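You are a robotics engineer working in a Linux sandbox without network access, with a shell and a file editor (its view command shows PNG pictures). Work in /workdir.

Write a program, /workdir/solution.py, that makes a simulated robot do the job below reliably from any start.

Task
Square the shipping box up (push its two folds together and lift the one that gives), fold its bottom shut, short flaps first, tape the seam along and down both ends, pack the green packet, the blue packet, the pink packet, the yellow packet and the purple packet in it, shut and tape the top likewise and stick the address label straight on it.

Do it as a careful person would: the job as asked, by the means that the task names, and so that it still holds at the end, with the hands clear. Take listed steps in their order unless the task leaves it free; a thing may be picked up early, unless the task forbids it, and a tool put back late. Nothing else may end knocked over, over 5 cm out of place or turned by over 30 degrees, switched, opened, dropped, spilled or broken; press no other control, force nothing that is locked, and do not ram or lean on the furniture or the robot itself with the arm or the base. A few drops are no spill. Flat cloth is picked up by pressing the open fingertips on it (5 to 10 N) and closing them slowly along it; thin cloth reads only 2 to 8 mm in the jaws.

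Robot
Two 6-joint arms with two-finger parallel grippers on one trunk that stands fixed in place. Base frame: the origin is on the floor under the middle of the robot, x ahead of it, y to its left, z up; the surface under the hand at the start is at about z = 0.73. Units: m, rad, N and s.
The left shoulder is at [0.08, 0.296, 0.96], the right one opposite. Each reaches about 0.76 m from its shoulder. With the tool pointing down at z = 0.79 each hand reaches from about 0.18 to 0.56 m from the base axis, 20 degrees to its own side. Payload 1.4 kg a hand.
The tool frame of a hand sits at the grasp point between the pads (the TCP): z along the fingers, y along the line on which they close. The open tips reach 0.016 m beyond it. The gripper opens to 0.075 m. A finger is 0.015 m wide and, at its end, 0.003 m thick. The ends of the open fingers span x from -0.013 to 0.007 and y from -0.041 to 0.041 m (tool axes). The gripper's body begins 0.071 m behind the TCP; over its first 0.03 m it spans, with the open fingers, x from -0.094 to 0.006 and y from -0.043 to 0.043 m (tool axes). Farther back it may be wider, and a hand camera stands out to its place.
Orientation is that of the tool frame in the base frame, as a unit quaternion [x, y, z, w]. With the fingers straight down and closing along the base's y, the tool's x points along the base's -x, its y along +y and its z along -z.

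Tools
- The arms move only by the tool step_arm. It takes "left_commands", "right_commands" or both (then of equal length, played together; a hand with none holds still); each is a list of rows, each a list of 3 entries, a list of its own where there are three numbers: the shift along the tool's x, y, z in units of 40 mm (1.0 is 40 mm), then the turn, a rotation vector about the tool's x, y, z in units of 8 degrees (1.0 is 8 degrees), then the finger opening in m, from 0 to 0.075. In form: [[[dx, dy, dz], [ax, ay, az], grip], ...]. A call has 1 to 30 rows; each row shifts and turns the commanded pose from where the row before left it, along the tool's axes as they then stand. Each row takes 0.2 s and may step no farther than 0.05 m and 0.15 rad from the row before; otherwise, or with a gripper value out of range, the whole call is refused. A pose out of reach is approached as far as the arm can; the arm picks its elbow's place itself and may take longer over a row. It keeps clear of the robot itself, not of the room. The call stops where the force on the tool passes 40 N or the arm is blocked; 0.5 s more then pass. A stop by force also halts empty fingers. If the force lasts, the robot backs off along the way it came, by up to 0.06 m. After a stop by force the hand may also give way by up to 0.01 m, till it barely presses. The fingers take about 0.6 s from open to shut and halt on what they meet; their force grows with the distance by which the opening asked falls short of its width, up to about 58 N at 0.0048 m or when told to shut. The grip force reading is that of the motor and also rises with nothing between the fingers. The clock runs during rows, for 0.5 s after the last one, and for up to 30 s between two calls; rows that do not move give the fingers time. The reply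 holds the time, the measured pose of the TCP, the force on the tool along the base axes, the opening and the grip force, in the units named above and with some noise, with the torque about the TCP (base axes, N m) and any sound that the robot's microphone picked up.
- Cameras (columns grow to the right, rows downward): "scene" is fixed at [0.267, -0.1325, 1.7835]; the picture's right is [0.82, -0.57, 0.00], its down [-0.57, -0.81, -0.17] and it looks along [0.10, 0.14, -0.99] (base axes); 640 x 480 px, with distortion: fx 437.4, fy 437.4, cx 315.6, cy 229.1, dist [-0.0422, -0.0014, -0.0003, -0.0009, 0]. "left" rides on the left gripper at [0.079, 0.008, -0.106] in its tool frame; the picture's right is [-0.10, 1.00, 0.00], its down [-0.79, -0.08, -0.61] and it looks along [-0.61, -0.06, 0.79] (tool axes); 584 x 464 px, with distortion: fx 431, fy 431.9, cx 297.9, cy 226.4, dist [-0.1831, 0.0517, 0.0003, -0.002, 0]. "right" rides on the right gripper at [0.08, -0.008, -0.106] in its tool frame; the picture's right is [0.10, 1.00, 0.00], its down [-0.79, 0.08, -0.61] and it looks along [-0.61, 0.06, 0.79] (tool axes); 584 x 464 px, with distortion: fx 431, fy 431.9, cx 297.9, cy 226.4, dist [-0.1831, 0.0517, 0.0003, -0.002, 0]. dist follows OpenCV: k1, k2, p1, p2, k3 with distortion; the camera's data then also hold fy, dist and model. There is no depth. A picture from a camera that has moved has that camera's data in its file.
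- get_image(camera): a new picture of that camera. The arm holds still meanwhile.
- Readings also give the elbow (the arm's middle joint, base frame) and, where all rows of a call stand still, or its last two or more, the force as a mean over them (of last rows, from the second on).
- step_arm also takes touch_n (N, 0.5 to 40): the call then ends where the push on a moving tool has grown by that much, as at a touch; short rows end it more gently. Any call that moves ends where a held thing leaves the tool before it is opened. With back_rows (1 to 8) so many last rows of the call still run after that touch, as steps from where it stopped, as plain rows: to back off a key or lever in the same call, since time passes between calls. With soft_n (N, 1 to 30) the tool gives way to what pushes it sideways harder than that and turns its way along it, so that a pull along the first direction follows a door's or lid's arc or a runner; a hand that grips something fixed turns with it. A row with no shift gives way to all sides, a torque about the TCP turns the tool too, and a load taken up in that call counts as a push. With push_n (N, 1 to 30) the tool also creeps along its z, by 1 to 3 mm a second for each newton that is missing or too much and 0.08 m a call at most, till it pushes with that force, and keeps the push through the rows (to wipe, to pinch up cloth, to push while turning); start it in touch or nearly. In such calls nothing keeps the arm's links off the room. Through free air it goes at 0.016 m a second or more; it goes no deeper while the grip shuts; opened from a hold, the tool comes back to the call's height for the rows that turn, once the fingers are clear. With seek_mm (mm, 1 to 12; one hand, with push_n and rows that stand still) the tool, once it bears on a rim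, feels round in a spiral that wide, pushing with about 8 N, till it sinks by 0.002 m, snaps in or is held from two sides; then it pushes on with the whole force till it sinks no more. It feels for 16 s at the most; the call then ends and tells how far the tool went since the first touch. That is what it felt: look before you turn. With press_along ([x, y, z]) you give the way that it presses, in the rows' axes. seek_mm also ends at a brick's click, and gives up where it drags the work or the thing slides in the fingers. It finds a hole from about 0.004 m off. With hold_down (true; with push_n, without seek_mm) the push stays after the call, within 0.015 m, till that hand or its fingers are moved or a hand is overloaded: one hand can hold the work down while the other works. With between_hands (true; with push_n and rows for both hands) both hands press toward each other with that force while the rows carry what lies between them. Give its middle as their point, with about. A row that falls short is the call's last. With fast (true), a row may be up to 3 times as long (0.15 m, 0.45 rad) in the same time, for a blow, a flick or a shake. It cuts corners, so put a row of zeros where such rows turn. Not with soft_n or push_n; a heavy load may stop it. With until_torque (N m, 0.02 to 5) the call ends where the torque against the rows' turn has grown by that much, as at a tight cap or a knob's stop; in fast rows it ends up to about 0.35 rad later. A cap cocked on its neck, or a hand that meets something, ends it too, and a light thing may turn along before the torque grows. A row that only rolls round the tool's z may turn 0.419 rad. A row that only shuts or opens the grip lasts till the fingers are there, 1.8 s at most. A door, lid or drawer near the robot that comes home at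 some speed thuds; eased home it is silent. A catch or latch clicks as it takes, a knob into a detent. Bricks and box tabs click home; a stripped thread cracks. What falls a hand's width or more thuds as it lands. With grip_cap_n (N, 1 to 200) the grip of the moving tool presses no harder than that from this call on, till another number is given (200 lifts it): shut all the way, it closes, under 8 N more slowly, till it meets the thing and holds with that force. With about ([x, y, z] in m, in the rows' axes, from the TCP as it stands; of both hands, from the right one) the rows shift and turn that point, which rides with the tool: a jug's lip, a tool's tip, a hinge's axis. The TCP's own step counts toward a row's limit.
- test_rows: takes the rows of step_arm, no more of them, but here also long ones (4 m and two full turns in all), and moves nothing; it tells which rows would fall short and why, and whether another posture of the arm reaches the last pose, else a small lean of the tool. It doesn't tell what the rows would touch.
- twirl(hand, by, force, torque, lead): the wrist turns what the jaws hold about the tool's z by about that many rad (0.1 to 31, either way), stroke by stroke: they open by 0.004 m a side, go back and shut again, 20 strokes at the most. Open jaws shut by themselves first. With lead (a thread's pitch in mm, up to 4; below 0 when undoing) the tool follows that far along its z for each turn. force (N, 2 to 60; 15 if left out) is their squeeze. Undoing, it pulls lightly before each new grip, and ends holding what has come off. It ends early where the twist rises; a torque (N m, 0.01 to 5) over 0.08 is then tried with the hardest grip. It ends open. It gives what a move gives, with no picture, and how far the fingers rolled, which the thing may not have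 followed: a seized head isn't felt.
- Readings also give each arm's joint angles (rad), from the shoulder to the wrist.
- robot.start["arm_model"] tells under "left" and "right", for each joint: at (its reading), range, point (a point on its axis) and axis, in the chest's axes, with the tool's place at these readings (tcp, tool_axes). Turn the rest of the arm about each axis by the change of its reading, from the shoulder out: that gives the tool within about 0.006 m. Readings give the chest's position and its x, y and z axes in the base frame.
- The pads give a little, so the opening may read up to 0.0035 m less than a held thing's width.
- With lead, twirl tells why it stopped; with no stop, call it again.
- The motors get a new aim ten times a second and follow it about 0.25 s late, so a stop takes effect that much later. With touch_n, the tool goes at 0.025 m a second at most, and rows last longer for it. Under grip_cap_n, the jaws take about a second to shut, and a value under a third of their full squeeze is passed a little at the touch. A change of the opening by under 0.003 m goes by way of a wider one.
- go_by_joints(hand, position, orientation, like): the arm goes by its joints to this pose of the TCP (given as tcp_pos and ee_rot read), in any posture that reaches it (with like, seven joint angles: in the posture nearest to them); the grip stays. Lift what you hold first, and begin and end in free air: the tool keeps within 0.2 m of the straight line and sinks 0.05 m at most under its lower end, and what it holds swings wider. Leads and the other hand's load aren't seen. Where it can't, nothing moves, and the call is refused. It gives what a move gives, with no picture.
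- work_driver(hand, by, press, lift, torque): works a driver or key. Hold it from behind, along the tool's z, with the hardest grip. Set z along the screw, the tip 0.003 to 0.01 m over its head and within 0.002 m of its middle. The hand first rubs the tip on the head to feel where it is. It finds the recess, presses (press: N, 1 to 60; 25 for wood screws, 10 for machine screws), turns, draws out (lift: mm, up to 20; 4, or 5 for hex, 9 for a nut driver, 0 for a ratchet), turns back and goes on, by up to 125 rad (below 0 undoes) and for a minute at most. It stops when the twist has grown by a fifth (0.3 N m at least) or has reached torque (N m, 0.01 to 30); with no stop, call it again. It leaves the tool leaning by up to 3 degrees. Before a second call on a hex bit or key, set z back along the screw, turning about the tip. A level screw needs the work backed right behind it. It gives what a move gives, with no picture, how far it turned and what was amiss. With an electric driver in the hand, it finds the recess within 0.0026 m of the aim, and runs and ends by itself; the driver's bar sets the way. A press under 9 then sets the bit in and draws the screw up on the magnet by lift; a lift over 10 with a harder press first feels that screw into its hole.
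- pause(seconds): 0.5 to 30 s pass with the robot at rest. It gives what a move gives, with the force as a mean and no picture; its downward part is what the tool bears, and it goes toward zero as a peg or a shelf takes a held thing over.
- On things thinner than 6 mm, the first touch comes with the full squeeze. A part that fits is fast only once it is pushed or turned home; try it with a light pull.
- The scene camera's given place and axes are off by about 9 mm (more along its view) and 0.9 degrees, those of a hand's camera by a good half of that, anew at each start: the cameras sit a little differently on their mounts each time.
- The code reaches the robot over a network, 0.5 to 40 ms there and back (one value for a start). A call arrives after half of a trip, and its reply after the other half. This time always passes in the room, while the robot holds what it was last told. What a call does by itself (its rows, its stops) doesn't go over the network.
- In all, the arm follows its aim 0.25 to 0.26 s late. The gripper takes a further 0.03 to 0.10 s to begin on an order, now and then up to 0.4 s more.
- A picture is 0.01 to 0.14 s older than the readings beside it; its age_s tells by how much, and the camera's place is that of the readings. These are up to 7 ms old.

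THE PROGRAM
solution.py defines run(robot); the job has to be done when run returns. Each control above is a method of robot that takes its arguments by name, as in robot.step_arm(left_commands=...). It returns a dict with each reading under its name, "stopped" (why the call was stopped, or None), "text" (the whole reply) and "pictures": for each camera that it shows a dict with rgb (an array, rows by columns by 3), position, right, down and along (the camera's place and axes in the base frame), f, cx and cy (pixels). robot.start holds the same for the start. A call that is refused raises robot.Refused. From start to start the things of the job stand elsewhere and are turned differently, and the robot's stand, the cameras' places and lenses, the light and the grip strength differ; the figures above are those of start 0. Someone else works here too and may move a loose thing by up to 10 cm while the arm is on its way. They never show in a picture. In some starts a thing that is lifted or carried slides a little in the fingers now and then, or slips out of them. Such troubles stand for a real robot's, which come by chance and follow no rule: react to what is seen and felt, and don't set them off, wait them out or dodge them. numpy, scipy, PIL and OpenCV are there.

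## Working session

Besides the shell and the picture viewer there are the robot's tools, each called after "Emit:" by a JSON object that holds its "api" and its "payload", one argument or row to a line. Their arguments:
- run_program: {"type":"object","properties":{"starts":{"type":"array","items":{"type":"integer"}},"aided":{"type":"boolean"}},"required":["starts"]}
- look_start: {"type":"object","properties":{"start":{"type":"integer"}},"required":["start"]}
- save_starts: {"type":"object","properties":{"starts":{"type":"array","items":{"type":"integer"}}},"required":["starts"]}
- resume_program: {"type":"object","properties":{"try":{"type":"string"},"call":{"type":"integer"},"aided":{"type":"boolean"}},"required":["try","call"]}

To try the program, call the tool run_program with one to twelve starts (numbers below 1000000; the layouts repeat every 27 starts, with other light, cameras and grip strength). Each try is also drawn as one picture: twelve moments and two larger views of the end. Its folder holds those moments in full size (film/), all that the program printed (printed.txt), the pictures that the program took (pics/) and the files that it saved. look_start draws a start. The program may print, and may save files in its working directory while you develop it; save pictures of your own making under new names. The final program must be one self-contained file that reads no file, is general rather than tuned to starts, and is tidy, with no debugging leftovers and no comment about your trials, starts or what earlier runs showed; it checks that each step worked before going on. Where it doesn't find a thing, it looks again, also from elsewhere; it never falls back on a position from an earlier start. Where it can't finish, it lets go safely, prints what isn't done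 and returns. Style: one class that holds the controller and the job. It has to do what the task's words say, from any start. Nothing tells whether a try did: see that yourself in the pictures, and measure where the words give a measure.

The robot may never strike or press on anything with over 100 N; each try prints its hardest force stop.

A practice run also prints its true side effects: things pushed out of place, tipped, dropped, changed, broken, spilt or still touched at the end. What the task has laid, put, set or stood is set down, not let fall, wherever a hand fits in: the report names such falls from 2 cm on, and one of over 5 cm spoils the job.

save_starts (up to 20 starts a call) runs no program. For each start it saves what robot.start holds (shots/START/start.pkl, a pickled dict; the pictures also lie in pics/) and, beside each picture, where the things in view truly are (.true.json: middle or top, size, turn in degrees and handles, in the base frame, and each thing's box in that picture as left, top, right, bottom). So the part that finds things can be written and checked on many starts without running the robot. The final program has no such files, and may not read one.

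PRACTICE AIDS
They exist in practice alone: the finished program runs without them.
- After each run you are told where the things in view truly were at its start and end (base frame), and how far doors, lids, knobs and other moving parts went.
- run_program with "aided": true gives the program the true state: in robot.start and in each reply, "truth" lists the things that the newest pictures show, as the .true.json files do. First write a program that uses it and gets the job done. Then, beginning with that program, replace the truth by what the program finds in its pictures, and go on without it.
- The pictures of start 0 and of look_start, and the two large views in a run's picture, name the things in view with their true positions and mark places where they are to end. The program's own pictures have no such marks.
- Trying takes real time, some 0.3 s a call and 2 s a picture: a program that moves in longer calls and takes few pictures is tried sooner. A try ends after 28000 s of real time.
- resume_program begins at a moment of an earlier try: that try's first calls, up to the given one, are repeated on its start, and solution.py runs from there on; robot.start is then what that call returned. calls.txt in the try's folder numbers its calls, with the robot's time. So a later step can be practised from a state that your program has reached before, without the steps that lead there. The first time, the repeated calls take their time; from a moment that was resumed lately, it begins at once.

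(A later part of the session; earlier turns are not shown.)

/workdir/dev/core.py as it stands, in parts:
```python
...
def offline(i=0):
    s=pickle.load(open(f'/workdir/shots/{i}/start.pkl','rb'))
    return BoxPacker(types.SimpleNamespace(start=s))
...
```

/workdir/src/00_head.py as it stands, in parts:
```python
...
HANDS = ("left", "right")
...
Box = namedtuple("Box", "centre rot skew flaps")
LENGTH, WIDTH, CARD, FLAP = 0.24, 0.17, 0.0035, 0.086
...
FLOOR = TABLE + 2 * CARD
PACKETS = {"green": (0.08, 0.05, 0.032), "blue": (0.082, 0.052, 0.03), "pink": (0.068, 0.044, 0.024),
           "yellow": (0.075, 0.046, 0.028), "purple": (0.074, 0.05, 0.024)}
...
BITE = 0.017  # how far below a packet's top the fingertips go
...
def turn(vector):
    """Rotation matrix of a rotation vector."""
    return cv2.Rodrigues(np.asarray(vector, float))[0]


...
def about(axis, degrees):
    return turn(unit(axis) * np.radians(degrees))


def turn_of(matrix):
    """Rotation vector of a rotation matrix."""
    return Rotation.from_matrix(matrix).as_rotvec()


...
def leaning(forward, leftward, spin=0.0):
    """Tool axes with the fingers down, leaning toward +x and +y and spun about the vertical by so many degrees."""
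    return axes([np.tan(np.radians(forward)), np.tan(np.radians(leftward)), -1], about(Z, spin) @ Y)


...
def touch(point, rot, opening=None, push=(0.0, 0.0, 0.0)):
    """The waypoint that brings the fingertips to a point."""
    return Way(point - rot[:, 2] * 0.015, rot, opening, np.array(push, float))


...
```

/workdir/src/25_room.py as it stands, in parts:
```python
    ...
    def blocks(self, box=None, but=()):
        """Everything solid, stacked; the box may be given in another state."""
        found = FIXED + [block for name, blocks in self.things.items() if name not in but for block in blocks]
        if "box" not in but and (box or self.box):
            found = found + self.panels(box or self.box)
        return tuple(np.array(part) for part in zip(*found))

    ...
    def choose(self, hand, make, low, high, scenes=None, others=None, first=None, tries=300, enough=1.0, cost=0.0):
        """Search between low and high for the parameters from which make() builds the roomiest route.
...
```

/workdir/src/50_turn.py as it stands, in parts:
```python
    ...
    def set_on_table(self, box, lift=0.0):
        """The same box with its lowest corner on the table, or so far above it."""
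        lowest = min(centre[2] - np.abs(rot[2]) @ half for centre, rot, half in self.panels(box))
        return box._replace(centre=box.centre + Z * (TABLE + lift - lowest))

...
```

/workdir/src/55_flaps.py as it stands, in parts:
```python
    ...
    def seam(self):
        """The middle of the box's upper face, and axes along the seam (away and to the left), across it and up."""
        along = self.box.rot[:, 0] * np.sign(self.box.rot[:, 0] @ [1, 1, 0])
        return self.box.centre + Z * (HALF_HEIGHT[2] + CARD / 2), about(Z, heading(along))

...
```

```bash
cd /workdir; cat dev/harness.py dev/mk.py dev/e13.py dev/e14.py dev/e17.py dev/e18.py dev/e19.py
```

```text
# ======================= development harness =======================
import pickle, time, base64, zlib, traceback, copy
np.set_printoptions(precision=4,suppress=True,linewidth=200)
DEV=[]; DRY=False
class Spy:
    def __init__(s,robot,dev): s.r=robot; s.start=robot.start; s.Refused=robot.Refused; s.dev=dev
    def __getattr__(s,name):
        def call(**kw):
            r=getattr(s.r,name)(**kw); s.dev.heard(name,kw,r); return r
        return call
class Dev(BoxPacker):
    SKIP=('robot','state','records','out','T')
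    def __init__(s,robot,saved=None):
        DEV[:]=[s]; s.records=[]; s.out=open('log.txt','w'); s.T={}; s.calls=0; s.tag=''
        if saved and 'calls' in saved:
            s.adrift=set(); s.random=np.random.default_rng(0); s.box=None; s.things={}; s.cargo={h:np.zeros((0,5)) for h in HANDS}
            s.robot=Spy(robot,s); s.state=robot.start if 'left_tcp_pos' in robot.start else saved['state']
            s.__dict__.update({k:(Box(*v[1:]) if isinstance(v,tuple) and len(v) and isinstance(v[0],str) and v[0]=='Box' else v) for k,v in saved.items() if k not in s.SKIP})
        else:
            BoxPacker.__init__(s,Spy(robot,s))
            if saved: s.__dict__.update(saved)
        s.see(robot.start)
    def plain(s,keys): return {k:(('Box',)+tuple(v) if isinstance(v,Box) else copy.copy(v)) for k,v in s.__dict__.items() if k in keys}
    def see(s,r):
        for t in r.get('truth') or []: s.T[t['name'].replace('shipping box ','')]=dict(t,call=s.calls)
    def say(s,*a):
        print('#%d'%s.calls,*a,file=s.out,flush=True)
    def heard(s,name,kw,r):
        s.calls+=1; s.see(r)
        s.records.append(dict(n=s.calls,name=name,kw=kw,aim=copy.deepcopy(s.aim),goal=copy.deepcopy(s.goal),load=dict(s.load),push=dict(s.push),lead=dict(s.lead),more=s.plain(('grip','things','gun','held','cargo','box','adrift')),reply={k:v for k,v in r.items() if k!='pictures'}))
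        if 'left_tcp_pos' in r and name!='test_rows':
            s.state=r; o='%.1f'%r['clock']
            for h in HANDS:
                if h+'_commands' in kw or kw.get('hand')==h:
                    p,R=s.pose(h); g,G=s.target(h)
                    o+=' |%s %s e%s %.1fd F%s g%.1f/%.0f'%(h[0],p.round(3),((p-g)*1000).round(1),np.degrees(np.linalg.norm(turn_of(R@G.T))),s.effort(h).round(1),r[h+'_finger_gap']*1000,r[h+'_finger_force'])
            extra=[l for l in r['text'].split('\n') if not l.startswith(('clock','left_','right_','chest','left joints','right joints','stops so far'))]
            s.say(o,r['stopped'] or '',' '.join(extra))
    def look(s,name):
        v=BoxPacker.look(s,name)
        cv2.imwrite('v%04d_%s.png'%(s.calls,name),v['rgb'][:,:,::-1])
        s.records[-1]['view']={k:x for k,x in v.items() if k!='rgb'}; v['n']=s.calls
        return v
    def tell(s,*cams):
        for c in cams or ('scene',): s.look(c)
        b=s.T.get('shipping box')
        if b: s.say('BOX',b['centre'],'yaw',b['yaw'],'tilt',b['tilt'],'' if b['call']==s.calls else 'OLD',' '.join('%s=%.0f'%(k.replace(' bottom flap','B').replace(' top flap','T').replace(' wall','W'),t['now']) for k,t in sorted(s.T.items()) if 'now' in t and t['call']>s.calls-3))
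    def mark(s,name):
        d={k:(('Box',)+tuple(v) if isinstance(v,Box) else v) for k,v in s.__dict__.items() if k not in s.SKIP}; d['state']={k:v for k,v in s.state.items() if k!='pictures'}
        pickle.dump(d,open('ck_%s.pkl'%name,'wb')); s.say('MARK',name)
def run(robot):
    saved=None
    if SAVED:
        saved=pickle.loads(zlib.decompress(base64.b64decode(SAVED)))
        if 'calls' not in saved: saved=saved.get(tuple(np.round(robot.start['pictures']['scene']['position'],3)))
    d=Dev(robot,saved)
    try: main(d)
    except Exception: print(traceback.format_exc()[-900:]); d.say(traceback.format_exc())
    finally:
        d.mark('end'); pickle.dump(d.records,open('rec.pkl','wb'))
def vantage(d,hand,P,dirn,r,up=None):
    dirn=unit(dirn); mp,mr=d.mount[hand]; best=None
    for a in range(0,360,15):
        C=axes(dirn,X if abs(dirn[0])<0.9 else Y)@about(Z,a); R=C@mr.T; p=P-dirn*r-R@mp
        q=d.inverse(hand,p,R)
        if d.slack(q)<0.05: continue
        m=d.slack(q)+ (R[2,0]*0.2)
        if p[2]>0.8 and (best is None or m>best[0]): best=(m,p,R)
    return best and best[1:]
def true_blocks(d,skip=()):
    B={}
    for k,t in d.T.items():
        if k.endswith('packet') or k in('address label',): B[k]=(np.array(t['centre']),about(Z,t['yaw']),np.array(t['size'])/2)
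    l=d.T['address label']; R=about(Z,l['yaw']+90); B['feeder']=(np.array(l['centre'])+R@[0.026,0,-0.0375],R,np.array([0.06,0.06,0.0375]))
    g=d.T.get('red tape gun') or dict(centre=[0.474,0.409,0.759],yaw=10); R=about(Z,g['yaw']); c=np.array(g['centre'])
    B['handle']=(c+R@[-0.093,-0.017,0],R,np.array([0.062,0.018,0.016])); B['head']=(c+R@[0.06,0,0],R,np.array([0.094,0.0625,0.029]))
    return {k:v for k,v in B.items() if k not in skip}
TABLE_BLOCK=(np.array([0.5,0,TABLE-0.5]),np.eye(3),np.array([2,2,0.5]))
def tool(lean_x,lean_y,y=Y,frame=np.eye(3)):
    """fingers pointing down, leaning toward +x and +y by so many degrees"""
    return frame@axes([np.tan(np.radians(lean_x)),np.tan(np.radians(lean_y)),-1],np.array(y,float))
def tip(p,R,g=None,f=(0,0,0)): return Way(np.array(p)-R[:,2]*0.015,R,g,np.array(f,float))
def box_frame(d):
    b=d.T['shipping box']; c=np.array(b['centre']); F=about(Z,b['yaw']+90); c[2]=TABLE
    return c,F
def theta(d):
    t=max((d.T[k] for k in('left wall','right wall') if k in d.T),key=lambda t:t['call']); return t['now']
def gun_axes(t,a):
    a=np.radians(a); u=-Z*np.cos(a)+t*np.sin(a); v=-Z*np.sin(a)-t*np.cos(a); return np.column_stack([u,v,np.cross(u,v)])
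def gun_truth(d):
    g=d.T.get('red tape gun') or dict(centre=[0.474,0.409,0.759],yaw=10)
    return np.array(g['centre']),about(Z,g['yaw'])
WALLS=('left','right','front','back')
def fit_truth(T,last=None):
    """Box from truth entries"""
    sk=[t['now'] if k!='back wall' else 180-t['now'] for k,t in T.items() if k.endswith(' wall')]
    sk=np.mean(sk) if sk else last.skew
    fl=np.zeros((2,4)) if last is None else last.flaps.copy()
    for e,en in enumerate(('bottom','top')):
        for i,w in enumerate(WALLS):
            if f'{w} {en} flap' in T: fl[e,i]=T[f'{w} {en} flap']['now']
    P=BoxPacker.panels(Box(np.zeros(3),np.eye(3),sk,fl)); A=[];B=[]
    for i,w in enumerate(WALLS):
        k='shipping box' if w=='front' else w+' wall'
        if k in T: A.append(P[i][0]); B.append(T[k]['centre'])
        for e,en in enumerate(('bottom','top')):
            t=T.get(f'{w} {en} flap')
            if t: c,R,h=P[4+4*e+i]; A+=[c,c-R[:,1]*h[1]]; B+=[t['centre'],t['pivot']]
    A,B=np.array(A),np.array(B)
    a,b=A.mean(0),B.mean(0); U,_,Vt=np.linalg.svd((B-b).T@(A-a)); R=U@np.diag([1,1,np.linalg.det(U@Vt)])@Vt
    return Box(b-R@a,R,sk,fl),np.abs((A-a)@R.T+b-B).max()
def true_box(d,look=('scene',),quiet=False):
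    for c in look: d.look(c)
    if DRY and getattr(d,'box',None): return d.box
    n=max(t['call'] for k,t in d.T.items() if 'flap' in k)
    d.box,e=fit_truth({k:t for k,t in d.T.items() if t['call']==n},getattr(d,'box',None))
    b=d.box
    if not quiet: d.say('BOX',b.centre.round(3),'a',b.rot[:,0].round(2),'h',b.rot[:,2].round(2),'skew %.1f'%b.skew,b.flaps.round().astype(int).tolist(),'err %.1f'%(e*1000))
    return b
def gap_tips(d):
    (p,R),(q,S)=d.pose('left'),d.pose('right'); return np.linalg.norm(p+R[:,2]*0.015-q-S[:,2]*0.015)
def true_things(d):
    B=true_blocks(d); d.things={k:[v] for k,v in B.items() if k not in('handle','head')}; d.set_gun(*gun_truth(d))
def show(d,name,c): d.say(name,'%.2f'%c.score,None if c.values is None else c.values.round(3)); assert c.score>0.3,name; return c

def start_truth(d):
    d.swing(left=PARK,right=PARK); d.look('scene')
    if 'red tape gun' not in d.T and not DRY:
        d.swing(left=d.posture('left',*vantage(d,'left',np.array([0.48,0.45,0.76]),np.array([0.5,0,-1]),0.33))); d.look('left'); assert 'red tape gun' in d.T; d.look('scene')
    true_things(d); return true_box(d,())

def slips(d):
    b=true_box(d,()); o=[]
    for h in HANDS:
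        c,R,_=min(d.panels(b)[:4],key=lambda p:abs((d.tips(h)-p[0])@p[1][:,2])); o.append(((d.tips(h)-c)@R*1000).round(0))
    d.say('   tips on walls',*o)
def where(d):
    c,G=d.gun_pose(); m,F=d.seam(); p=d.roller()
    d.say('   roller',(p*1000).round(1),'force',(F.T@d.effort('left',c+G@ROLLER-d.pose('left')[0])).round(1),'tilt %.0f'%np.degrees(np.arcsin(G[:,0]@F[:,0])))
def _find_packet(d,n):
    t=d.T[n+' packet']
    if DRY and n in d.things: return d.things[n][0][:2]
    d.things[n]=[(np.array(t['centre']),about(Z,t['yaw']),np.array(PACKETS[n])/2)]; return d.things[n][0][:2]
def _note(d,n):
    t=d.T[n+' packet']; b=true_box(d,(),True); m,F=d.seam()
    d.say('   ',n,((np.array(t['centre'])-np.r_[m[:2],FLOOR])@F*1000).round(0),'yaw %.0f tilt'%(t['yaw']-heading(F[:,0])),t.get('tilt'),'box',b.centre.round(3),'' if t['call']==d.calls else 'OLD')
Dev.find_packet=_find_packet; Dev.note=_note
#!/usr/bin/env python3
"""mk.py exp.py [checkpoint.pkl | cal | runs/X@call]"""
import sys,glob,pickle,base64,zlib,os
import numpy as np
src=''.join(open(f).read() for f in sorted(glob.glob('/workdir/src/*.py')))
saved=''
if len(sys.argv)>2:
    a=sys.argv[2]
    if '@' in a:
        R,n=a.split('@'); n=int(n); cks=[pickle.load(open(f,'rb')) for f in glob.glob(R+'/ck_*.pkl')]
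        d=min((c for c in cks if c['calls']>=n),key=lambda c:c['calls'])
        rec=[r for r in pickle.load(open(R+'/rec.pkl','rb')) if r['n']<=n]; r=rec[-1]; assert r['n']==n
        d.update({k:r[k] for k in('aim','goal','load','push','lead')}); d.update(r.get('more',{})); d['calls']=n
        d['state']=[x for x in rec if 'left_tcp_pos' in x['reply'] and x['name']!='test_rows'][-1]['reply']
        if 'more' not in r:
            for h in('left','right'): d['grip'][h]=[x['kw'][h+'_commands'][-1][2] for x in rec if h+'_commands' in x['kw']][-1]
        raw=pickle.dumps(d)
    else: raw=open('/workdir/dev/cal.pkl' if a=='cal' else a,'rb').read()
    saved=base64.b64encode(zlib.compress(raw)).decode()
    d=pickle.loads(raw)
    if 'calls' in d: print('resume at call',d['calls'])
open('/workdir/solution.py','w').write(src+open('/workdir/dev/harness.py').read()+open(sys.argv[1]).read()+'\nSAVED=%r\n'%saved)
compile(open('/workdir/solution.py').read(),'s','exec')
def main(d):
    b=start_truth(d)
    o,F=d.flat_frame(b); d.park_gun(o[1]+0.19)
    o0,F0=o+[-0.03,0.11,0],np.eye(3)
    d.slide_flat(o0,F0)
    if DRY: d.box=b._replace(centre=b.centre+o0-o)
    for h in (0.006,0.0075,0.0045,0.006):
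        b=true_box(d)
        if d.square_once(h,np.array([0.38,0.18])) or DRY: break
    if DRY: d.box=d.set_on_table(Box(np.array([0.38,0.18,0]),about(Z,-1)@np.column_stack([Y,Z,X]),91,np.zeros((2,4))))
    b=true_box(d); d.mark('squared')
    st,c=d.plan_turn((0,1),(0.38,0.18),0,90,'right'); show(d,'l',c['left']); show(d,'r',c['right'])
    d.turn_box(st,c); b=true_box(d); d.mark('stood')
    d.steer_box(np.array([0.39,0.06]),25-heading(b.rot[:,0])); b=true_box(d); d.mark('yawed')
    d.fold_short(); true_box(d); d.mark('short')
    if DRY: d.box=d.with_flaps({0:90,1:90})
    d.set_held(d.gun_grasp(BACKWARD_LEAN,True))
    clear=np.vstack([d.body('left',d.inverse('left',*w[:2]),0.022) for w in d.tape_route(0,-25,-45)[:5]])
    d.load['left'],d.cargo['left']=None,np.zeros((0,5))
    d.fold_long(clear); true_box(d); d.mark('long')
    if DRY: d.box=d.with_flaps({2:90,3:90})
    d.take_gun(BACKWARD_LEAN,True)
    r=d.tape_route(0,-25,-45,4)
    d.travel('left',d.posture('left',*r[0][:2]),speed=0.15); true_box(d,('scene','left','right')); d.mark('gun')
    tape1(d)
def where(d):
    c,G=d.gun_pose(); m,F=d.seam(); true_box(d,()); d.say('roller',(F.T@(c+G@ROLLER-m)*1000).round(1),'force',(F.T@d.effort('left',c+G@ROLLER-d.pose('left')[0])).round(1))
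def tape1(d):
    r=d.tape_route(0,-25,-45,4); z=d.tape_route(0,-25,-45,0)
    d.move(0.025,left=[z[1],r[1]],wait=2); where(d); d.look('left')
    d.move(0.04,left=r[2]); where(d); d.look('left')
    d.move(0.03,left=r[3:5]); where(d); d.look('left'); d.look('scene')
    p,R=d.target('right'); d.move(0.06,right=Way(p+Z*0.02-R[:,2]*0.04,R))
    m,F=d.seam()
    v=vantage(d,'right',m-F[:,0]*0.06,F@np.array([0.45,1,-0.6]),0.3); d.travel('right',d.posture('right',*v)); d.look('right'); where(d)
    d.move(0.05,left=d.roller_way(0,0,-15,0,4)); where(d); d.look('right'); d.look('scene')
    d.move(0.05,left=r[5:7]); where(d); d.look('right'); d.look('scene'); d.mark('far')
    others=np.vstack([d.body('left',d.inverse('left',*w[:2])) for w in r[6:]])
    c=show(d,'hold',d.choose('right',lambda *a:[d.press_way(*a,0,0.03),d.press_way(*a,force=5)],[-0.08,20,42],[-0.02,55,80],others=[others]*2))
    d.travel('right',c.path[0]); d.move(0.03,right=c.route[1])
    d.move(0.03,left=r[7:9]); where(d)
    d.move(0.03,left=r[9]); where(d); d.look('scene'); d.look('left'); d.mark('down')
    for a in (-35,-25,-15):
        d.move(0.03,left=d.roller_way(LENGTH/2+CARD,-TAIL,a,90,2)); where(d); d.look('left')
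    d.move(0.03,left=d.roller_way(LENGTH/2+CARD+0.04,-TAIL,-15,90,0)); where(d); d.look('left'); d.look('scene')
def main(d):
    b=true_box(d)
    st,c=d.plan_turn((0,1),(0.38,0.15),0,90,'left',spins=(60,120)); show(d,'l',c['left']); show(d,'r',c['right'])
    d.turn_box(st,c); b=true_box(d); d.mark('stood'); assert abs(b.skew-90)<10
    d.fold_short(140,12)
    if DRY: d.box=d.with_flaps({0:90,1:90})
    d.travel('left',PARK); b=true_box(d); d.mark('short')
    assert d.box.flaps[0,:2].min()>50
    d.steer_box(np.array([0.39,0.06]),25-heading(b.rot[:,0])); b=true_box(d); d.mark('yawed'); assert abs(heading(b.rot[:,0])-25)<10
    d.set_held(d.gun_grasp(BACKWARD_LEAN,True))
    clear=np.vstack([d.body('left',d.inverse('left',*w[:2]),0.022) for w in d.tape_route(0,-25,-45)[:5]])
    d.load['left'],d.cargo['left']=None,np.zeros((0,5))
    d.fold_long(clear); true_box(d); d.mark('long')
    if DRY: d.box=d.with_flaps({2:90,3:90})
    assert d.box.flaps[0,2:].min()>70
    d.take_gun(BACKWARD_LEAN,True)
    true_box(d); r=d.tape_route(0,-25,-45,4)
    d.travel('left',d.posture('left',*r[0][:2]),speed=0.15); true_box(d,('scene','left','right')); d.mark('gun')
    tape1(d)
def where(d):
    c,G=d.gun_pose(); m,F=d.seam(); true_box(d,()); d.say('roller',(F.T@(c+G@ROLLER-m)*1000).round(1),'force',(F.T@d.effort('left',c+G@ROLLER-d.pose('left')[0])).round(1))
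def tape1(d):
    r=d.tape_route(0,-25,-45,4); z=d.tape_route(0,-25,-45,0); E=LENGTH/2+CARD
    d.move(0.025,left=[z[1],r[1]],wait=2); where(d); d.look('left')
    d.move(0.04,left=r[2]); where(d); d.look('left')
    d.move(0.03,left=r[3:5]+[d.roller_way(-E+0.025,0,0,0,10)]); where(d); d.look('left'); d.look('scene')
    p,R=d.target('right'); d.move(0.06,right=[Way(p,R),Way(p+Z*0.02-R[:,2]*0.04,R)]); where(d)
    m,F=d.seam()
    v=vantage(d,'right',m-F[:,0]*0.06,F@np.array([0.6,1,-0.8]),0.3); d.travel('right',d.posture('right',*v)); d.look('right'); where(d)
    d.move(0.05,left=d.roller_way(0.02,0,0,0,10)); where(d); d.look('right'); d.look('scene')
    d.move(0.05,left=[d.roller_way(0.08,0,-10,0,8),r[6]]); where(d); d.look('right'); d.look('scene'); d.mark('far')
    others=np.vstack([d.body('left',d.inverse('left',*w[:2])) for w in r[6:]]); m,F=d.seam()
    c=show(d,'hold',d.choose('right',lambda s,*a:[d.astride(m+F@[s,-0.025,0.03],*a),d.astride(m+F@[s,-0.025,0.002],*a,-Z*8)],[-0.06,30,42],[0.0,52,80],others=[others]*2))
    d.travel('right',c.path[0]); d.move(0.03,right=c.route[1])
    d.move(0.03,left=r[7:9]); where(d)
    d.move(0.03,left=r[9]); where(d); d.look('scene'); d.look('left'); d.mark('down')
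    for a in (-35,-25,-15):
        d.move(0.03,left=d.roller_way(E,-TAIL,a,90,2)); where(d); d.look('left')
    d.move(0.03,left=d.roller_way(E+0.04,-TAIL,-15,90,0)); where(d); d.look('left'); d.look('scene')
def roll(d,spot,swing,raised):
    best=max((d.plan_turn((2,3),spot,swing,90,drv,raised) for drv in HANDS*2),key=lambda p:min(c.score for c in p[1].values()))
    for h,c in best[1].items(): show(d,h,c)
    d.turn_box(*best); return true_box(d)
def main(d):
    true_box(d); d.lay_gun(*d.gun_rest)
    roll(d,(0.39,0.16),-8,0); d.mark('side')
    b=roll(d,(0.38,0.11),8,0.015); d.mark('upright'); assert b.rot[2,2]>0.99
    d.travel('right',PARK)
    d.steer_box(np.array([0.37,0.14]),80-heading(d.seam()[1][:,0])); true_box(d); d.mark('steered')
    for hold in (5,10,20):
        d.fold_short(115,hold) if hold==5 else again(d,hold)
    true_box(d)
def again(d,hold):
    d.move(0.1,**{h:r[5:] for h,r in d.last.items()}); true_box(d,())
    d.state=d.robot.pause(seconds=hold); true_box(d,())
    d.move(0.1,**{h:[w._replace(push=np.zeros(3)) for w in r[-2:3:-1]] for h,r in d.last.items()}); true_box(d,())
Dev.SKIP+=('last',)
def main(d):
    true_box(d)
    d.fold_short(130,10)
    if DRY: d.box=d.with_flaps({0:82,1:82})
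    d.travel('right',PARK); true_box(d)
    d.steer_box(np.array([0.39,0.06]),25-heading(d.seam()[1][:,0])); true_box(d); d.mark('yawed')
    d.fold_long(); true_box(d); d.mark('long2')
    if DRY: d.box=d.with_flaps({0:90,1:90,2:90,3:90})
    assert d.box.flaps[1,2:].min()>80
    d.take_gun(BACKWARD_LEAN,True); d.tape_seam(); d.lay_gun(*d.gun_rest); d.travel('right',PARK); true_box(d); d.mark('taped2')
Dev.SKIP+=('last',)
def main(d):
    for n in PACKETS: d.things[n]=d.things.pop(n+' packet')
    R=about(Y,36); d.things['card']=[(np.array([0.71,0.1,TABLE])+R@[0.003,0,0.165],R,np.array([0.003,0.25,0.165]))]
    d.edges=(0.25,-0.29)
    true_box(d); d.steer_box(np.array([0.34,0.06]),65-heading(d.seam()[1][:,0])); d.travel('left',PARK); true_box(d)
    for n in PACKETS: d.pack(n); d.mark(n)
    d.travel('left',PARK); d.travel('right',PARK); true_box(d); d.mark('packed')
    for n in PACKETS: d.note(n)
    d.fold_short()
    if DRY: d.box=d.with_flaps({0:88,1:88})
    d.travel('right',PARK); true_box(d); assert d.box.flaps[1,:2].min()>80
    d.steer_box(np.array([0.39,0.06]),25-heading(d.seam()[1][:,0])); true_box(d); d.mark('yawed')
    d.fold_long(); true_box(d); d.mark('long2')
    if DRY: d.box=d.with_flaps({0:90,1:90,2:90,3:90})
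    assert d.box.flaps[1,2:].min()>80
    d.take_gun(BACKWARD_LEAN,True); d.tape_seam(); d.lay_gun(*d.gun_rest); d.travel('right',PARK); true_box(d); d.mark('taped2')
```

```bash
cd /workdir; cat dev/core.py dev/t_pick.py dev/t_place.py dev/t_pack.py dev/dry.py
```

```text
import glob,sys,pickle,json,types
import numpy as np
np.set_printoptions(precision=4,suppress=True,linewidth=200)
exec(compile(''.join(open(f).read() for f in sorted(glob.glob('/workdir/src/*.py'))),'solution','exec'))
def offline(i=0):
    s=pickle.load(open(f'/workdir/shots/{i}/start.pkl','rb'))
    return BoxPacker(types.SimpleNamespace(start=s))
def truth(i):
    T={}
    for c in ['scene','left','right']:
        for t in json.load(open(f'/workdir/shots/{i}/pics/000_{c}.true.json'))['things']: T[t['name'].replace('shipping box ','')]=t
    return T
def imread(f): return cv2.imread(f)[:,:,::-1].copy()
def imwrite(f,a): cv2.imwrite(f,np.ascontiguousarray(a[:,:,::-1]) if a.ndim==3 else a)
def draw(b,view,img,pts,col=(0,255,0),s=1,closed=False,n=10):
    pts=np.array(pts,float)
    if closed: pts=np.vstack([pts,pts[:1]])
    for a,c in zip(pts,pts[1:]):
        px=b.project(view,a+(c-a)*np.linspace(0,1,n)[:,None])
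        for u,v in zip(px,px[1:]):
            if u[0]>-90 and v[0]>-90: cv2.line(img,tuple(np.round(((u+.5)*s-.5)*16).astype(int)),tuple(np.round(((v+.5)*s-.5)*16).astype(int)),col,1,cv2.LINE_AA,4)
def ortho(b,view,z,x0=0.15,x1=0.8,y0=-0.3,y1=0.6,res=0.001):
    xs=np.arange(x1,x0,-res);ys=np.arange(y1,y0,-res)
    px=b.project(view,np.stack([*np.meshgrid(xs,ys,indexing='ij'),np.full((len(xs),len(ys)),z)],-1)).astype('f')
    return cv2.remap(view['rgb'],px[...,0],px[...,1],cv2.INTER_CUBIC)
def load_run(R,ck='end'):
    """controller with the run's calibration, its records and its views by call number"""
    st=int(R.rstrip('/').split('start')[-1].split('_')[0])
    b=offline(st%27); b.__dict__.update(pickle.load(open(f'{R}/ck_{ck}.pkl','rb')))
    rec=pickle.load(open(f'{R}/rec.pkl','rb')); V={}
    for r in rec:
        if 'view' in r:
            v=dict(r['view'],n=r['n']); v['rgb']=imread('%s/v%04d_%s.png'%(R,r['n'],v['name'])); v['truth']={t['name'].replace('shipping box ',''):t for t in r['reply'].get('truth') or []}; v['rec']=r; V[r['n']]=v
    return b,rec,V
def plane_view(b,view,o,u,v,ur,vr,res=0.0005,grid=0.02,gain=1.0):
    us=np.arange(ur[0],ur[1],res); vs=np.arange(vr[1],vr[0],-res)
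    px=b.project(view,o+us[None,:,None]*u+vs[:,None,None]*v).astype('f')
    im=cv2.remap(view['rgb'],px[...,0],px[...,1],cv2.INTER_CUBIC)
    if gain!=1: im=(255*(im/255.)**(1/gain)).astype('u1')
    if grid:
        ov=im.copy()
        for g in np.arange(np.ceil(ur[0]/grid),ur[1]/grid)*grid:
            x=int(round((g-ur[0])/res)); cv2.line(ov,(x,0),(x,len(im)),(0,255,255)); cv2.putText(im,'%d'%round(g*1000),(x+1,10),0,0.33,(255,255,0))
        for g in np.arange(np.ceil(vr[0]/grid),vr[1]/grid)*grid:
            y=int(round((vr[1]-g)/res)); cv2.line(ov,(0,y),(im.shape[1],y),(0,255,255)); cv2.putText(im,'%d'%round(g*1000),(1,y-1),0,0.33,(255,255,0))
        im=cv2.addWeighted(im,0.75,ov,0.25,0)
    return im
def kabsch(A,B):
    a,b=A.mean(0),B.mean(0); U,_,Vt=np.linalg.svd((B-b).T@(A-a)); R=U@np.diag([1,1,np.linalg.det(U@Vt)])@Vt; return R,b-R@a
exec(open('/workdir/dev/core.py').read())
NAMES=('green','blue','pink','yellow','purple')
def upright(b,x,y,phi): return b.set_on_table(Box(np.array([x,y,0]),about(Z,phi),90,np.array([[90.]*4,[0.]*4])))
def world(i):
    b=offline(0); T=truth(i); b.box=None
    for n in NAMES:
        t=T[n+' packet']; b.things[n]=[(np.array(t['centre']),about(Z,t['yaw']),np.array(t['size'])/2)]
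    l=T['address label']; R=about(Z,l['yaw']+90); b.things['feeder']=[(np.array(l['centre'])+R@[0.026,0,-0.0375],R,np.array([0.06,0.06,0.0375]))]
    x=max(T[n+' packet']['centre'][0] for n in NAMES)+0.045; R=about(Y,36)
    b.things['card']=[(np.array([x,0.1,TABLE])+R@[0.003,0,0.165],R,np.array([0.003,0.25,0.165]))]
    return b,T
if __name__=='__main__':
  dx,y,phi=eval(sys.argv[1])
  for i in range(27):
    b,T=world(i); o='%2d '%i
    if phi is not None: b.box=upright(b,max(0.31,T['shipping box']['centre'][0]+dx),max(y,T['address label']['centre'][1]+0.21),phi)
    for n in NAMES:
        c,R,h=b.things[n][0]
        ch,hand=max(((b.plan_pick(n,hand),hand) for hand in HANDS if SIDE[hand]*c[1]>-0.1),key=lambda p:p[0].score)
        o+=' %s%5.1f L%3.0f o%3.0f|'%(hand[0],ch.score,*ch.values[:2]); del b.things[n]
    print(o,flush=True)
exec(open('/workdir/dev/core.py').read())
def upright(b,x,y,phi): return b.set_on_table(Box(np.array([x,y,0]),about(Z,phi),90,np.array([[90.]*4,[0.]*4])))
if __name__=='__main__':
  b=offline(0)
  for x,y,phi in eval(sys.argv[1]):
    b.box=upright(b,x,y,phi); o='%.2f %.2f %3d '%(x,y,phi)
    for n,h,s in (('green','left',(-.01,.058)),('blue','left',(-.01,-.057)),('pink','left',(.082,.028)),('pink','left',(-.082,0)),('pink','right',(.082,.028)),('yellow','left',(-.01,0)),('yellow','right',(-.01,0)),('purple','right',(.079,-.028))):
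        c=b.plan_place(n,h,np.array(s)); o+='| %s%s %5.2f L%3.0f S%3.0f'%(n[0],h[0],c.score,*c.values[:2])
    print(o,flush=True)
import time
exec(open('/workdir/dev/t_pick.py').read().split("if __name__")[0])
class P(BoxPacker):
    def say(s,*a): s.log.append(a)
    def note(s,n): pass
    def travel(s,*a,**k): pass
    def move(s,*a,**k): pass
    def fingers(s,*a,**k): pass
    def find_packet(s,n): return s.things[n][0][:2]
    def carry(s,n,*a): del s.things[n]
for i in eval(sys.argv[1]):
    b,T=world(i); b.__class__=P; b.log=[]; t=time.time()
    xc=T['shipping box']['centre'][0]; ly=T['address label']['centre'][1]; b.edges=(xc-0.165,ly-0.09)
    x=max(0.31,xc-0.07)
    for y in np.arange(0.05,0.2,0.01):
        b.box=upright(b,x,y,55); pts=np.array([b.box.centre*[1,1,0]+b.box.rot@[u,v,0.745] for u in np.linspace(-.12,.12,9) for v in np.linspace(-.085,.085,7)])
        B=tuple(a[2:] for a in b.blocks(but=['box','card']))
        if b.gaps(pts,B).min()>0.04 and b.gaps(pts,tuple(np.array(p) for p in zip(*b.things['purple']))).min()>0.07: break
    o='%2d %.2f %.2f '%(i,x,y)
    for n in NAMES:
        b.log=[]
        try: b.pack(n)
        except (Setback,ValueError) as e: o+=' FAIL'; b.things.pop(n)
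        o+=''.join(' D%s%.1f'%(l[2][0],l[3]) for l in b.log if l[0]=='drag' and l[2])
        l=[l for l in b.log if l[0]=='pack']
        if l: l=l[-1]; o+=' %s%.1f L%3.0f|'%(l[2][0],l[3],l[4][0])
    print(o,'%.0fs'%(time.time()-t),flush=True)
#!/usr/bin/env python3
"""dry.py start : run solution.py against an ideal fake robot (reach checks only)"""
import sys,os,pickle,json,types,tempfile
import numpy as np
st=int(sys.argv[1])
src=open('/workdir/solution.py').read(); G={}; exec(compile(src,'solution.py','exec'),G)
start=pickle.load(open(f'/workdir/shots/{st}/start.pkl','rb'))
T=[]
for c in ['scene','left','right']: T+=json.load(open(f'/workdir/shots/{st}/pics/000_{c}.true.json'))['things']
start['truth']=T
class Fake:
    Refused=Exception
    def __init__(s): s.start=dict(start); s.t=0; 'resume' in sys.argv and s.start.pop('left_tcp_pos')
    def reply(s):
        d=G['DEV'][0]; r=dict(start); r.pop('truth'); r['text']=''; r['stopped']=None; r['clock']=s.t
        for h in ('left','right'):
            q=np.zeros(7); q[G['JOINTS']]=d.goal[h]; r[h+'_joint angles']=list(q); r[h+'_finger_gap']=max(d.grip[h],0.003)
        return r
    def step_arm(s,**k):
        for h in ('left','right'):
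            for row in k.get(h+'_commands',[]):
                m=3 if k.get('fast') else 1
                assert np.linalg.norm(row[0])*0.04<=0.05*m and np.radians(np.linalg.norm(row[1])*8)<=0.15*m,('row too long',row)
        s.t+=0.5+0.2*max(len(k.get(h+'_commands',[])) for h in ('left','right')); return s.reply()
    def go_by_joints(s,**k): return s.reply()
    def pause(s,seconds): s.t+=seconds; return s.reply()
    def get_image(s,camera): return dict(pictures={camera:start['pictures'][camera]},text='')
os.makedirs('/tmp/dry',exist_ok=True); os.chdir('/tmp/dry')
f=Fake(); G['DRY']=True; G['run'](f); print('dry: %.0f s, %d calls'%(f.t,G['DEV'][0].calls))
```

```bash
cd /workdir; cat > dev/t_place.py <<'E'
exec(open('/workdir/dev/core.py').read())
def upright(b,x,y,phi): return b.set_on_table(Box(np.array([x,y,0]),about(Z,phi),90,np.array([[90.]*4,[0.]*4])))
def plan_place(self, name, hand, slot, slack=0.0):
    (middle, frame), (_, width, height) = self.seam(), PACKETS[name]
    def route(spin, lean, side, yaw, across, hover, first_lean, first_side, *entry):
        lying = frame @ about(Z, slot[3] + yaw)
        tool, first = (lying @ about(X, s) @ about(Y, -a) @ leaning(0, 0, spin) for a, s in ((lean, side), (first_lean, first_side)))
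        edge = -Y * np.sign(side) * width / 2
        point = edge + about(X, side) @ (Z * (height - BITE) - edge) + X * 0.008 * np.sin(np.radians(lean))
        down = np.r_[middle[:2], FLOOR] + frame @ [slot[0], across, slot[2] + hover] + lying @ point
        over = middle + frame @ [*entry, FLAP + 0.055]
        twist = turn_of(first.T @ tool)
        return [touch(over + (down - over) * share, first @ turn(twist * min(1.0, 1.5 * share)), width + 0.008)
                for share in (0, 0.25, 0.5, 0.78, 1)]
    return max((self.choose(hand, partial(route, spin), [-45, -28, -10, slot[1]-slack, 0, -45, -40, -0.06, -0.04],
                            [45, 28, 10, slot[1]+slack, 0.012, 45, 40, 0.06, 0.04], [self.blocks(but=PACKETS)] * 5,
                            first=[0, 0, 0, slot[1], 0, 0, 0, 0, 0], tries=400, cost=np.r_[0.001,0.003,0.005,5,10,0.0005,0.0005, 0.3, 0.3])
                for spin in (0, 180)), key=lambda choice: choice.score)
if __name__=='__main__':
  b=offline(0)
  for x,y,phi in eval(sys.argv[1]):
    b.box=upright(b,x,y,phi)
    for h in HANDS:
      o='%.2f %.2f %3d %s'%(x,y,phi,h[0])
      for n,s,sl in (('green',(0,.058,0,0),.06),('blue',(0,-.057,0,0),.06),('pink',(0,0,0,0),0.003),('yellow',(0,-.04,.03,90),.006),('purple',(0,.04,.03,90),.006)):
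        c=plan_place(b,n,h,np.array(s),sl); o+='| %s %5.2f L%3.0f S%3.0f y%3.0f b%3.0f h%2.0f'%(n[0],c.score,*c.values[:3],*c.values[3:5]*1000)
      print(o,flush=True)
E
export OMP_NUM_THREADS=1 OPENBLAS_NUM_THREADS=1; (time python3 dev/t_place.py "[(.34,.06,80),(.34,.06,55),(.34,.06,25),(.34,.12,80)]" > /tmp/a.txt) 2>&1 | grep real & python3 dev/t_place.py "[(.38,.11,80),(.38,.11,55),(.38,.11,25),(.38,.11,120)]" >/tmp/b.txt; wait; cat /tmp/a.txt /tmp/b.txt
```

```text
real	0m32.426s
0.34 0.06  80 l| g  0.63 L  0 S -8 y -6 b -2 h 0| b  0.71 L -7 S-25 y -1 b-49 h 6| p  0.86 L -1 S -8 y -4 b -2 h 5| y -0.01 L-27 S -0 y -1 b-43 h 1| p  0.21 L  2 S -4 y -3 b 40 h12
0.34 0.06  80 r| g  0.30 L  5 S  7 y -1 b 31 h 0| b  0.39 L  3 S -4 y -9 b -5 h11| p  0.55 L  4 S -5 y -0 b  3 h10| y  0.45 L -4 S 10 y -2 b-46 h 9| p  0.28 L  3 S 11 y  0 b 43 h 9
0.34 0.06  55 l| g  0.60 L  0 S -8 y  3 b -2 h 0| b  0.79 L  0 S-25 y  1 b-56 h10| p  0.88 L  1 S -8 y -0 b  0 h 6| y  0.01 L-22 S-12 y -0 b-38 h 1| p  0.25 L  4 S -7 y -0 b 44 h11
0.34 0.06  55 r| g  0.29 L  6 S 16 y  1 b 48 h 1| b  0.41 L  5 S-12 y -5 b-32 h 9| p  0.27 L  6 S -8 y -0 b -1 h 1| y  0.45 L -2 S-11 y  0 b-42 h12| p  0.31 L 12 S -5 y  0 b 42 h 9
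0.34 0.06  25 l| g  0.57 L  2 S -2 y -4 b  9 h12| b  0.81 L -0 S-26 y -1 b-56 h 7| p  0.86 L -1 S -6 y  0 b  1 h11| y  0.03 L-23 S  3 y  0 b-40 h 1| p  0.16 L  4 S -3 y -0 b 41 h 1
0.34 0.06  25 r| g  0.67 L  1 S 13 y -4 b 35 h11| b  0.23 L  4 S  4 y  4 b  3 h 2| p  0.45 L  4 S  3 y -3 b  0 h 7| y  0.46 L -3 S  2 y  0 b-45 h12| p  0.36 L 14 S  3 y  0 b 43 h 6
0.34 0.12  80 l| g  0.59 L  1 S -6 y  4 b  0 h 5| b  0.88 L -1 S-24 y -1 b-54 h 0| p  0.92 L -1 S -9 y  1 b -2 h 1| y  0.03 L-22 S -2 y -1 b-38 h 7| p  0.17 L  3 S -2 y  1 b 40 h 7
0.34 0.12  80 r| g -0.38 L -6 S-14 y 10 b 85 h 5| b  0.52 L  5 S-21 y -2 b-52 h 0| p  0.35 L  5 S-11 y -2 b  1 h 1| y  0.57 L -2 S -3 y -0 b-43 h12| p  0.33 L  9 S -2 y -0 b 35 h10
0.38 0.11  80 l| g  0.59 L -1 S -4 y -0 b  6 h11| b  0.85 L -1 S-26 y -1 b-55 h 4| p  0.91 L -0 S -8 y -1 b  0 h 5| y  0.05 L-23 S -0 y  0 b-39 h 4| p  0.22 L  1 S  5 y -1 b 40 h12
0.38 0.11  80 r| g -0.08 L  3 S -2 y -1 b 49 h 4| b  0.59 L  4 S-27 y  0 b-58 h 1| p  0.49 L  5 S -8 y  0 b  2 h 2| y  0.39 L -1 S -3 y -3 b-39 h 8| p  0.32 L 13 S -9 y -1 b 42 h 8
0.38 0.11  55 l| g  0.59 L  2 S -7 y -0 b  1 h 8| b  0.84 L -0 S-26 y  1 b-56 h 4| p  0.92 L -1 S -8 y -0 b  1 h 3| y  0.01 L-22 S -2 y  1 b-37 h 5| p  0.07 L  4 S -4 y  5 b 44 h 4
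0.38 0.11  55 r| g -0.15 L 21 S 19 y -1 b 50 h 9| b -0.14 L 21 S-10 y  1 b-31 h 1| p  0.07 L 21 S -4 y  0 b -1 h 0| y  0.54 L -3 S -5 y -0 b-46 h12| p  0.40 L  2 S -5 y -0 b 42 h12
0.38 0.11  25 l| g  0.63 L  2 S  1 y  0 b 16 h10| b  0.87 L  2 S-23 y -1 b-52 h 0| p  0.86 L  1 S-10 y  8 b -2 h 3| y  0.02 L-25 S  2 y -0 b-42 h 4| p  0.15 L  3 S -8 y  0 b 41 h 1
0.38 0.11  25 r| g  0.40 L -0 S 21 y -8 b 49 h 1| b -0.14 L 30 S-11 y -1 b-45 h 0| p  0.35 L  6 S  8 y  8 b -1 h 0| y  0.36 L -1 S-10 y 10 b-43 h12| p  0.34 L 12 S-12 y  1 b 41 h 3
0.38 0.11 120 l| g  0.21 L -4 S  5 y -7 b  8 h 7| b  0.59 L -3 S-11 y -1 b-28 h 9| p  0.48 L -5 S -9 y  0 b -1 h 4| y  0.44 L-15 S -1 y  1 b-43 h12| p  0.26 L  3 S  4 y  0 b 43 h11
0.38 0.11 120 r| g  0.37 L -1 S -3 y  9 b -2 h 0| b  0.84 L  2 S-21 y -0 b-46 h 0| p  0.91 L -1 S -8 y  2 b -2 h 1| y  0.05 L-22 S -1 y  1 b-39 h 0| p  0.09 L  1 S-16 y -0 b 36 h 3
```

```bash
cd /workdir; cut -c1-230 runs/046_start9/log.txt | sed -n 1,75p
```

```text
#137 BOX [0.369 0.14  0.782] a [-0.17 -0.98 -0.  ] h [ 0. -0.  1.] skew 90.0 [[90, 90, 90, 90], [0, 0, 1, 0]] err 0.5
#137 steer left 1.0 [0. 0.]
#138 301.9 |l [0.287 0.154 0.958] e[ 1.4 -1.2 -0.9] 0.6d F[-0.4  0.4  0.7] g39.5/0  
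#139 303.2 |l [0.284 0.154 0.911] e[-1.1 -0.5 -3.1] 0.5d F[-0.1  0.4  0.8] g39.5/0  
#140 304.8 |l [0.284 0.154 0.91 ] e[-0.7 -0.9 -3.2] 0.3d F[-0.2  0.5  1.4] g2.4/60  
#141 306.3 |l [0.261 0.096 0.911] e[-1.4 -0.4 -3. ] 0.4d F[-0.2  0.8  2.1] g2.7/60  
#142 307.8 |l [0.26  0.095 0.911] e[-2.2 -1.2 -3.1] 0.2d F[-0.1  1.1  3. ] g39.4/0  
#143 309.0 |l [0.262 0.096 0.957] e[-0.5 -0.1 -1.3] 0.4d F[-0.1  0.8  2. ] g39.4/0  
#144 311.3 |l [0.271 0.393 1.068] e[ 1.4 -4.5 -3.2] 0.6d F[-1.3 -0.1  1.8] g39.4/0  
#145 BOX [0.339 0.062 0.782] a [-0.41 -0.91 -0.  ] h [-0. -0.  1.] skew 90.0 [[90, 90, 90, 90], [0, 0, 1, 0]] err 0.7
#145 pack green left 0.9497878943839109 [ 0.1904  0.5381 -4.695 ] 0.930372492780322 [-4.9203 24.0887 -0.226  -3.8065  2.4635 -0.0094  0.0393]
#146 313.6 |r [ 0.265 -0.402  1.072] e[-2.6 -0.5 -2.6] 0.5d F[-0.3  0.   0.6] g0.2/41  
#147 316.8 |l [0.607 0.269 0.805] e[-2.2 -1.1  0.3] 0.2d F[-1.1  0.1  0.1] g71.5/0  
#148 318.2 |l [0.61 0.27 0.76] e[ 0.5 -0.1  0.3] 0.3d F[ 0.  -0.2 -0.4] g71.5/0  
#149 321.3 |l [0.608 0.268 0.754] e[-1.4 -1.5 -6.4] 0.6d F[-0.1  0.2  1.3] g51.1/18  
#150 322.4 |l [0.606 0.27  0.796] e[-2.9 -0.3 -8.7] 0.8d F[-1.1  0.3  2.9] g51.1/18  
#151 329.6 |l [0.299 0.07  0.984] e[-0.6  0.2 -6.2] 0.8d F[-0.4 -0.2  3.4] g51.1/18  
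#151     green [ -7.  41. 239.] yaw -0 tilt 3 box [0.339 0.062 0.782] 
#152 332.0 |l [0.299 0.066 0.819] e[ 1.7 -3.6 -2.6] 1.1d F[-0.4  0.6  0.3] g51.1/18  
#152     green [-12.  42.  74.] yaw 1 tilt 19 box [0.339 0.061 0.782] 
#153 334.7 |l [0.334 0.033 0.788] e[ 39.1 -37.3  13.7] 12.9d F[ -4.4   4.5 -11.9] g51.4/7  the left forearm leant on something, up to 15 N
#153     green [-26.   1.  44.] yaw 2 tilt 12 box [0.347 0.059 0.792] 
#154 336.2 |l [0.332 0.035 0.789] e[ 37.5 -35.2  14.7] 12.3d F[-4.7  4.7 -9.4] g58.0/0  the left forearm leant on something, up to 15 N
#154     green [-27.  -0.  22.] yaw 2 tilt 6 box [0.344 0.06  0.789] 
#155 339.0 |l [0.3   0.069 0.989] e[ 0.8 -0.7 -1.3] 0.3d F[-0.4 -0.   1.5] g58.0/0  the left forearm leant on something, up to 13 N
#155     green [-25.  11.  15.] yaw 2 tilt 4 box [0.341 0.062 0.782] 
#155 MARK green
#155 pack blue left 0.9166134510148548 [-2.49   -0.3488 -7.4172] 0.9817496905158389 [ -3.356  -25.7292   0.8757  -2.3902 -23.9993   0.0066   0.0092]
#156 341.3 |r [ 0.265 -0.402  1.072] e[-2.8 -1.1 -2.2] 0.4d F[-0.2  0.1  0.4] g0.2/41  
#157 348.7 |l [0.613 0.15  0.805] e[ 4.  -0.7  2.6] 1.2d F[-0.7  0.1 -0.1] g74.1/0  
#158 350.0 |l [0.609 0.151 0.757] e[-0.1  0.3 -0.5] 0.2d F[-0.3 -0.  -0.2] g74.1/0  
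#159 353.1 |l [0.607 0.151 0.751] e[-2.4  0.7 -6.6] 0.7d F[-0.9  0.5  0.8] g53.0/17  
#160 354.5 |l [0.609 0.15  0.803] e[-0.4  0.1  0.3] 0.7d F[-0.9  0.4  0.5] g53.0/17  
#161 361.9 |l [0.329 0.073 0.985] e[-0.6 -1.4 -4.4] 0.4d F[-0.3  0.1  0.4] g52.6/17  
#161     blue [  7.  15. 242.] yaw -1 tilt 31 box [0.341 0.062 0.782] 
#162 364.5 |l [0.362 0.046 0.816] e[-2.8  1.5 -4.8] 0.7d F[ 0.5 -0.  -0.7] g52.6/18  
#162     blue [ -7. -28.  73.] yaw -2 tilt 32 box [0.341 0.062 0.783] 
#163 367.4 |l [0.386 0.03  0.789] e[11.6 -5.  15.6] 3.0d F[ 1.9 -1.4 -8.1] g53.7/6  
#163     blue [ -8. -54.  47.] yaw -1 tilt 36 box [0.343 0.06  0.782] 
#164 368.9 |l [0.382 0.03  0.778] e[ 7.5 -5.3  4.7] 1.6d F[-0.2 -0.1 -1.1] g60.3/0  
#164     blue [ -8. -54.  14.] yaw -1 tilt 3 box [0.349 0.056 0.783] 
#165 371.9 |l [0.33  0.075 0.989] e[ 0.7  0.3 -0.5] 0.7d F[-1.4  0.5  1.2] g60.3/0  
#165     blue [ -9. -54.  14.] yaw -2 tilt 3 box [0.349 0.056 0.782] 
#165 MARK blue
#165 pack pink left 1.0 [40.7361  0.      0.    ] 0.90319926064435 [40.7361 12.4879 -0.2206 17.1105 -2.9529  0.0494  0.0082]
#166 374.1 |r [ 0.265 -0.402  1.072] e[-3.4 -0.9 -2. ] 0.5d F[0.  0.  0.2] g0.2/41  
#167 378.9 |l [0.647 0.033 0.792] e[-2.7 -0.2 -0.8] 0.6d F[ 0.8 -0.1 -1.1] g66.5/0  
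#168 380.2 |l [0.649 0.033 0.749] e[-0.6 -1.   0.7] 0.3d F[ 1.5 -0.4 -1.2] g66.5/0  
#169 383.6 |l [0.65  0.033 0.747] e[ 0.3 -0.2 -1.1] 0.3d F[ 0.5 -0.3 -0.7] g43.0/18  
#170 384.7 |l [0.648 0.035 0.784] e[-1.5  1.4 -9.2] 0.6d F[-1.9  0.5  2.3] g43.0/18  
#171 389.5 |l [0.359 0.099 0.985] e[-1.7 -1.1 -4.7] 0.5d F[-0.4  0.3  2.1] g43.0/18  
#171     pink [ 48.  11. 240.] yaw -1 tilt 24 box [0.349 0.056 0.782] 
#172 391.8 |l [0.37  0.118 0.821] e[ 8.4 -7.5 11.6] 4.0d F[-0.5  2.2 -3.1] g43.0/18  the left forearm leant on something, up to 8 N
#172     pink [73. 10. 79.] yaw 1 tilt 8 box [0.349 0.055 0.782] 
#173 394.7 |l [0.419 0.086 0.787] e[ 57.4 -47.7  27. ] 17.7d F[-3.7  5.7 -7.9] g43.5/9  the left forearm leant on something, up to 15 N
#173     pink [ 65. -43.  47.] yaw -0 tilt 8 box [0.359 0.05  0.797] 
#174 396.3 |l [0.419 0.086 0.787] e[ 57.  -47.5  27.3] 17.5d F[-4.3  6.2 -5.4] g51.4/0  the left forearm leant on something, up to 15 N
#174     pink [ 66. -44.  31.] yaw 4 tilt 26 box [0.359 0.051 0.797] 
#175 399.2 |l [0.361 0.099 0.988] e[ 0.2 -1.  -1.7] 0.2d F[-0.5  0.1  1.5] g51.4/0  the left forearm leant on something, up to 14 N
#175     pink [ 67. -45.  25.] yaw -1 tilt 24 box [0.349 0.055 0.782] 
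#175 MARK pink
#175 pack yellow right -0.26266028029254207 [-35.     -17.954   10.5498] 0.9413951381380967 [-4.7076 -4.2902 -2.3793 15.0064  2.1052 -0.0024  0.0023]
#175 drag yellow right 0.6 0.7529671545662063 [-0.0919  0.0771  0.    ] [ -0.0003  -0.     -72.6145  -1.9173  32.535   20.2214]
#176 407.4 |r [ 0.644 -0.131  0.8  ] e[0.9 0.1 4.6] 0.5d F[ 0.1 -0.1 -0.3] g0.2/41  
#177 409.6 |r [ 0.641 -0.132  0.772] e[-1.7 -1.   0.2] 0.9d F[ 0.4  0.1 -4.9] g0.2/41  
#178 413.3 |r [ 0.554 -0.056  0.794] e[-0.2 -1.9 -3.4] 0.6d F[-0.4  0.5  1.6] g0.2/40  
#178 pack yellow right 0.9019656516272282 [ 5.5543 -0.9278  7.6732] 0.9413951381380967 [-4.7076 -4.2902 -2.3793 15.0064  2.1052 -0.0024  0.0023]
#179 415.9 |l [0.269 0.395 1.071] e[-0.5 -2.2 -0.8] 0.2d F[-0.   0.2  0.1] g51.4/0  
#180 422.1 |r [ 0.563 -0.06   0.803] e[ 1.5 -1.4  2.2] 0.4d F[ 0.1  0.3 -0.8] g67.3/0  
#181 423.5 |r [ 0.562 -0.06   0.758] e[-0.  -1.4  2.4] 0.5d F[ 0.3  0.3 -1.6] g67.6/0  
#182 426.6 |r [ 0.562 -0.06   0.756] e[-0.4 -1.6  0.4] 0.6d F[ 0.5  0.3 -1.2] g46.7/18  
#183 427.7 |r [ 0.561 -0.061  0.796] e[-0.9 -2.8 -5.3] 0.9d F[-0.4 -0.3  1.5] g46.7/18  
#184 432.9 |r [0.344 0.047 0.987] e[-1.3 -3.5 -3.3] 0.8d F[-0.3 -0.   1. ] g46.8/18  
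#184     yellow [ -8.   1. 236.] yaw -3 tilt 10 box [0.349 0.055 0.782] 
#185 435.2 |r [0.344 0.05  0.812] e[ 0.8 -0.1 -2.8] 0.4d F[-0.5 -0.4  0.9] g46.8/18  
```

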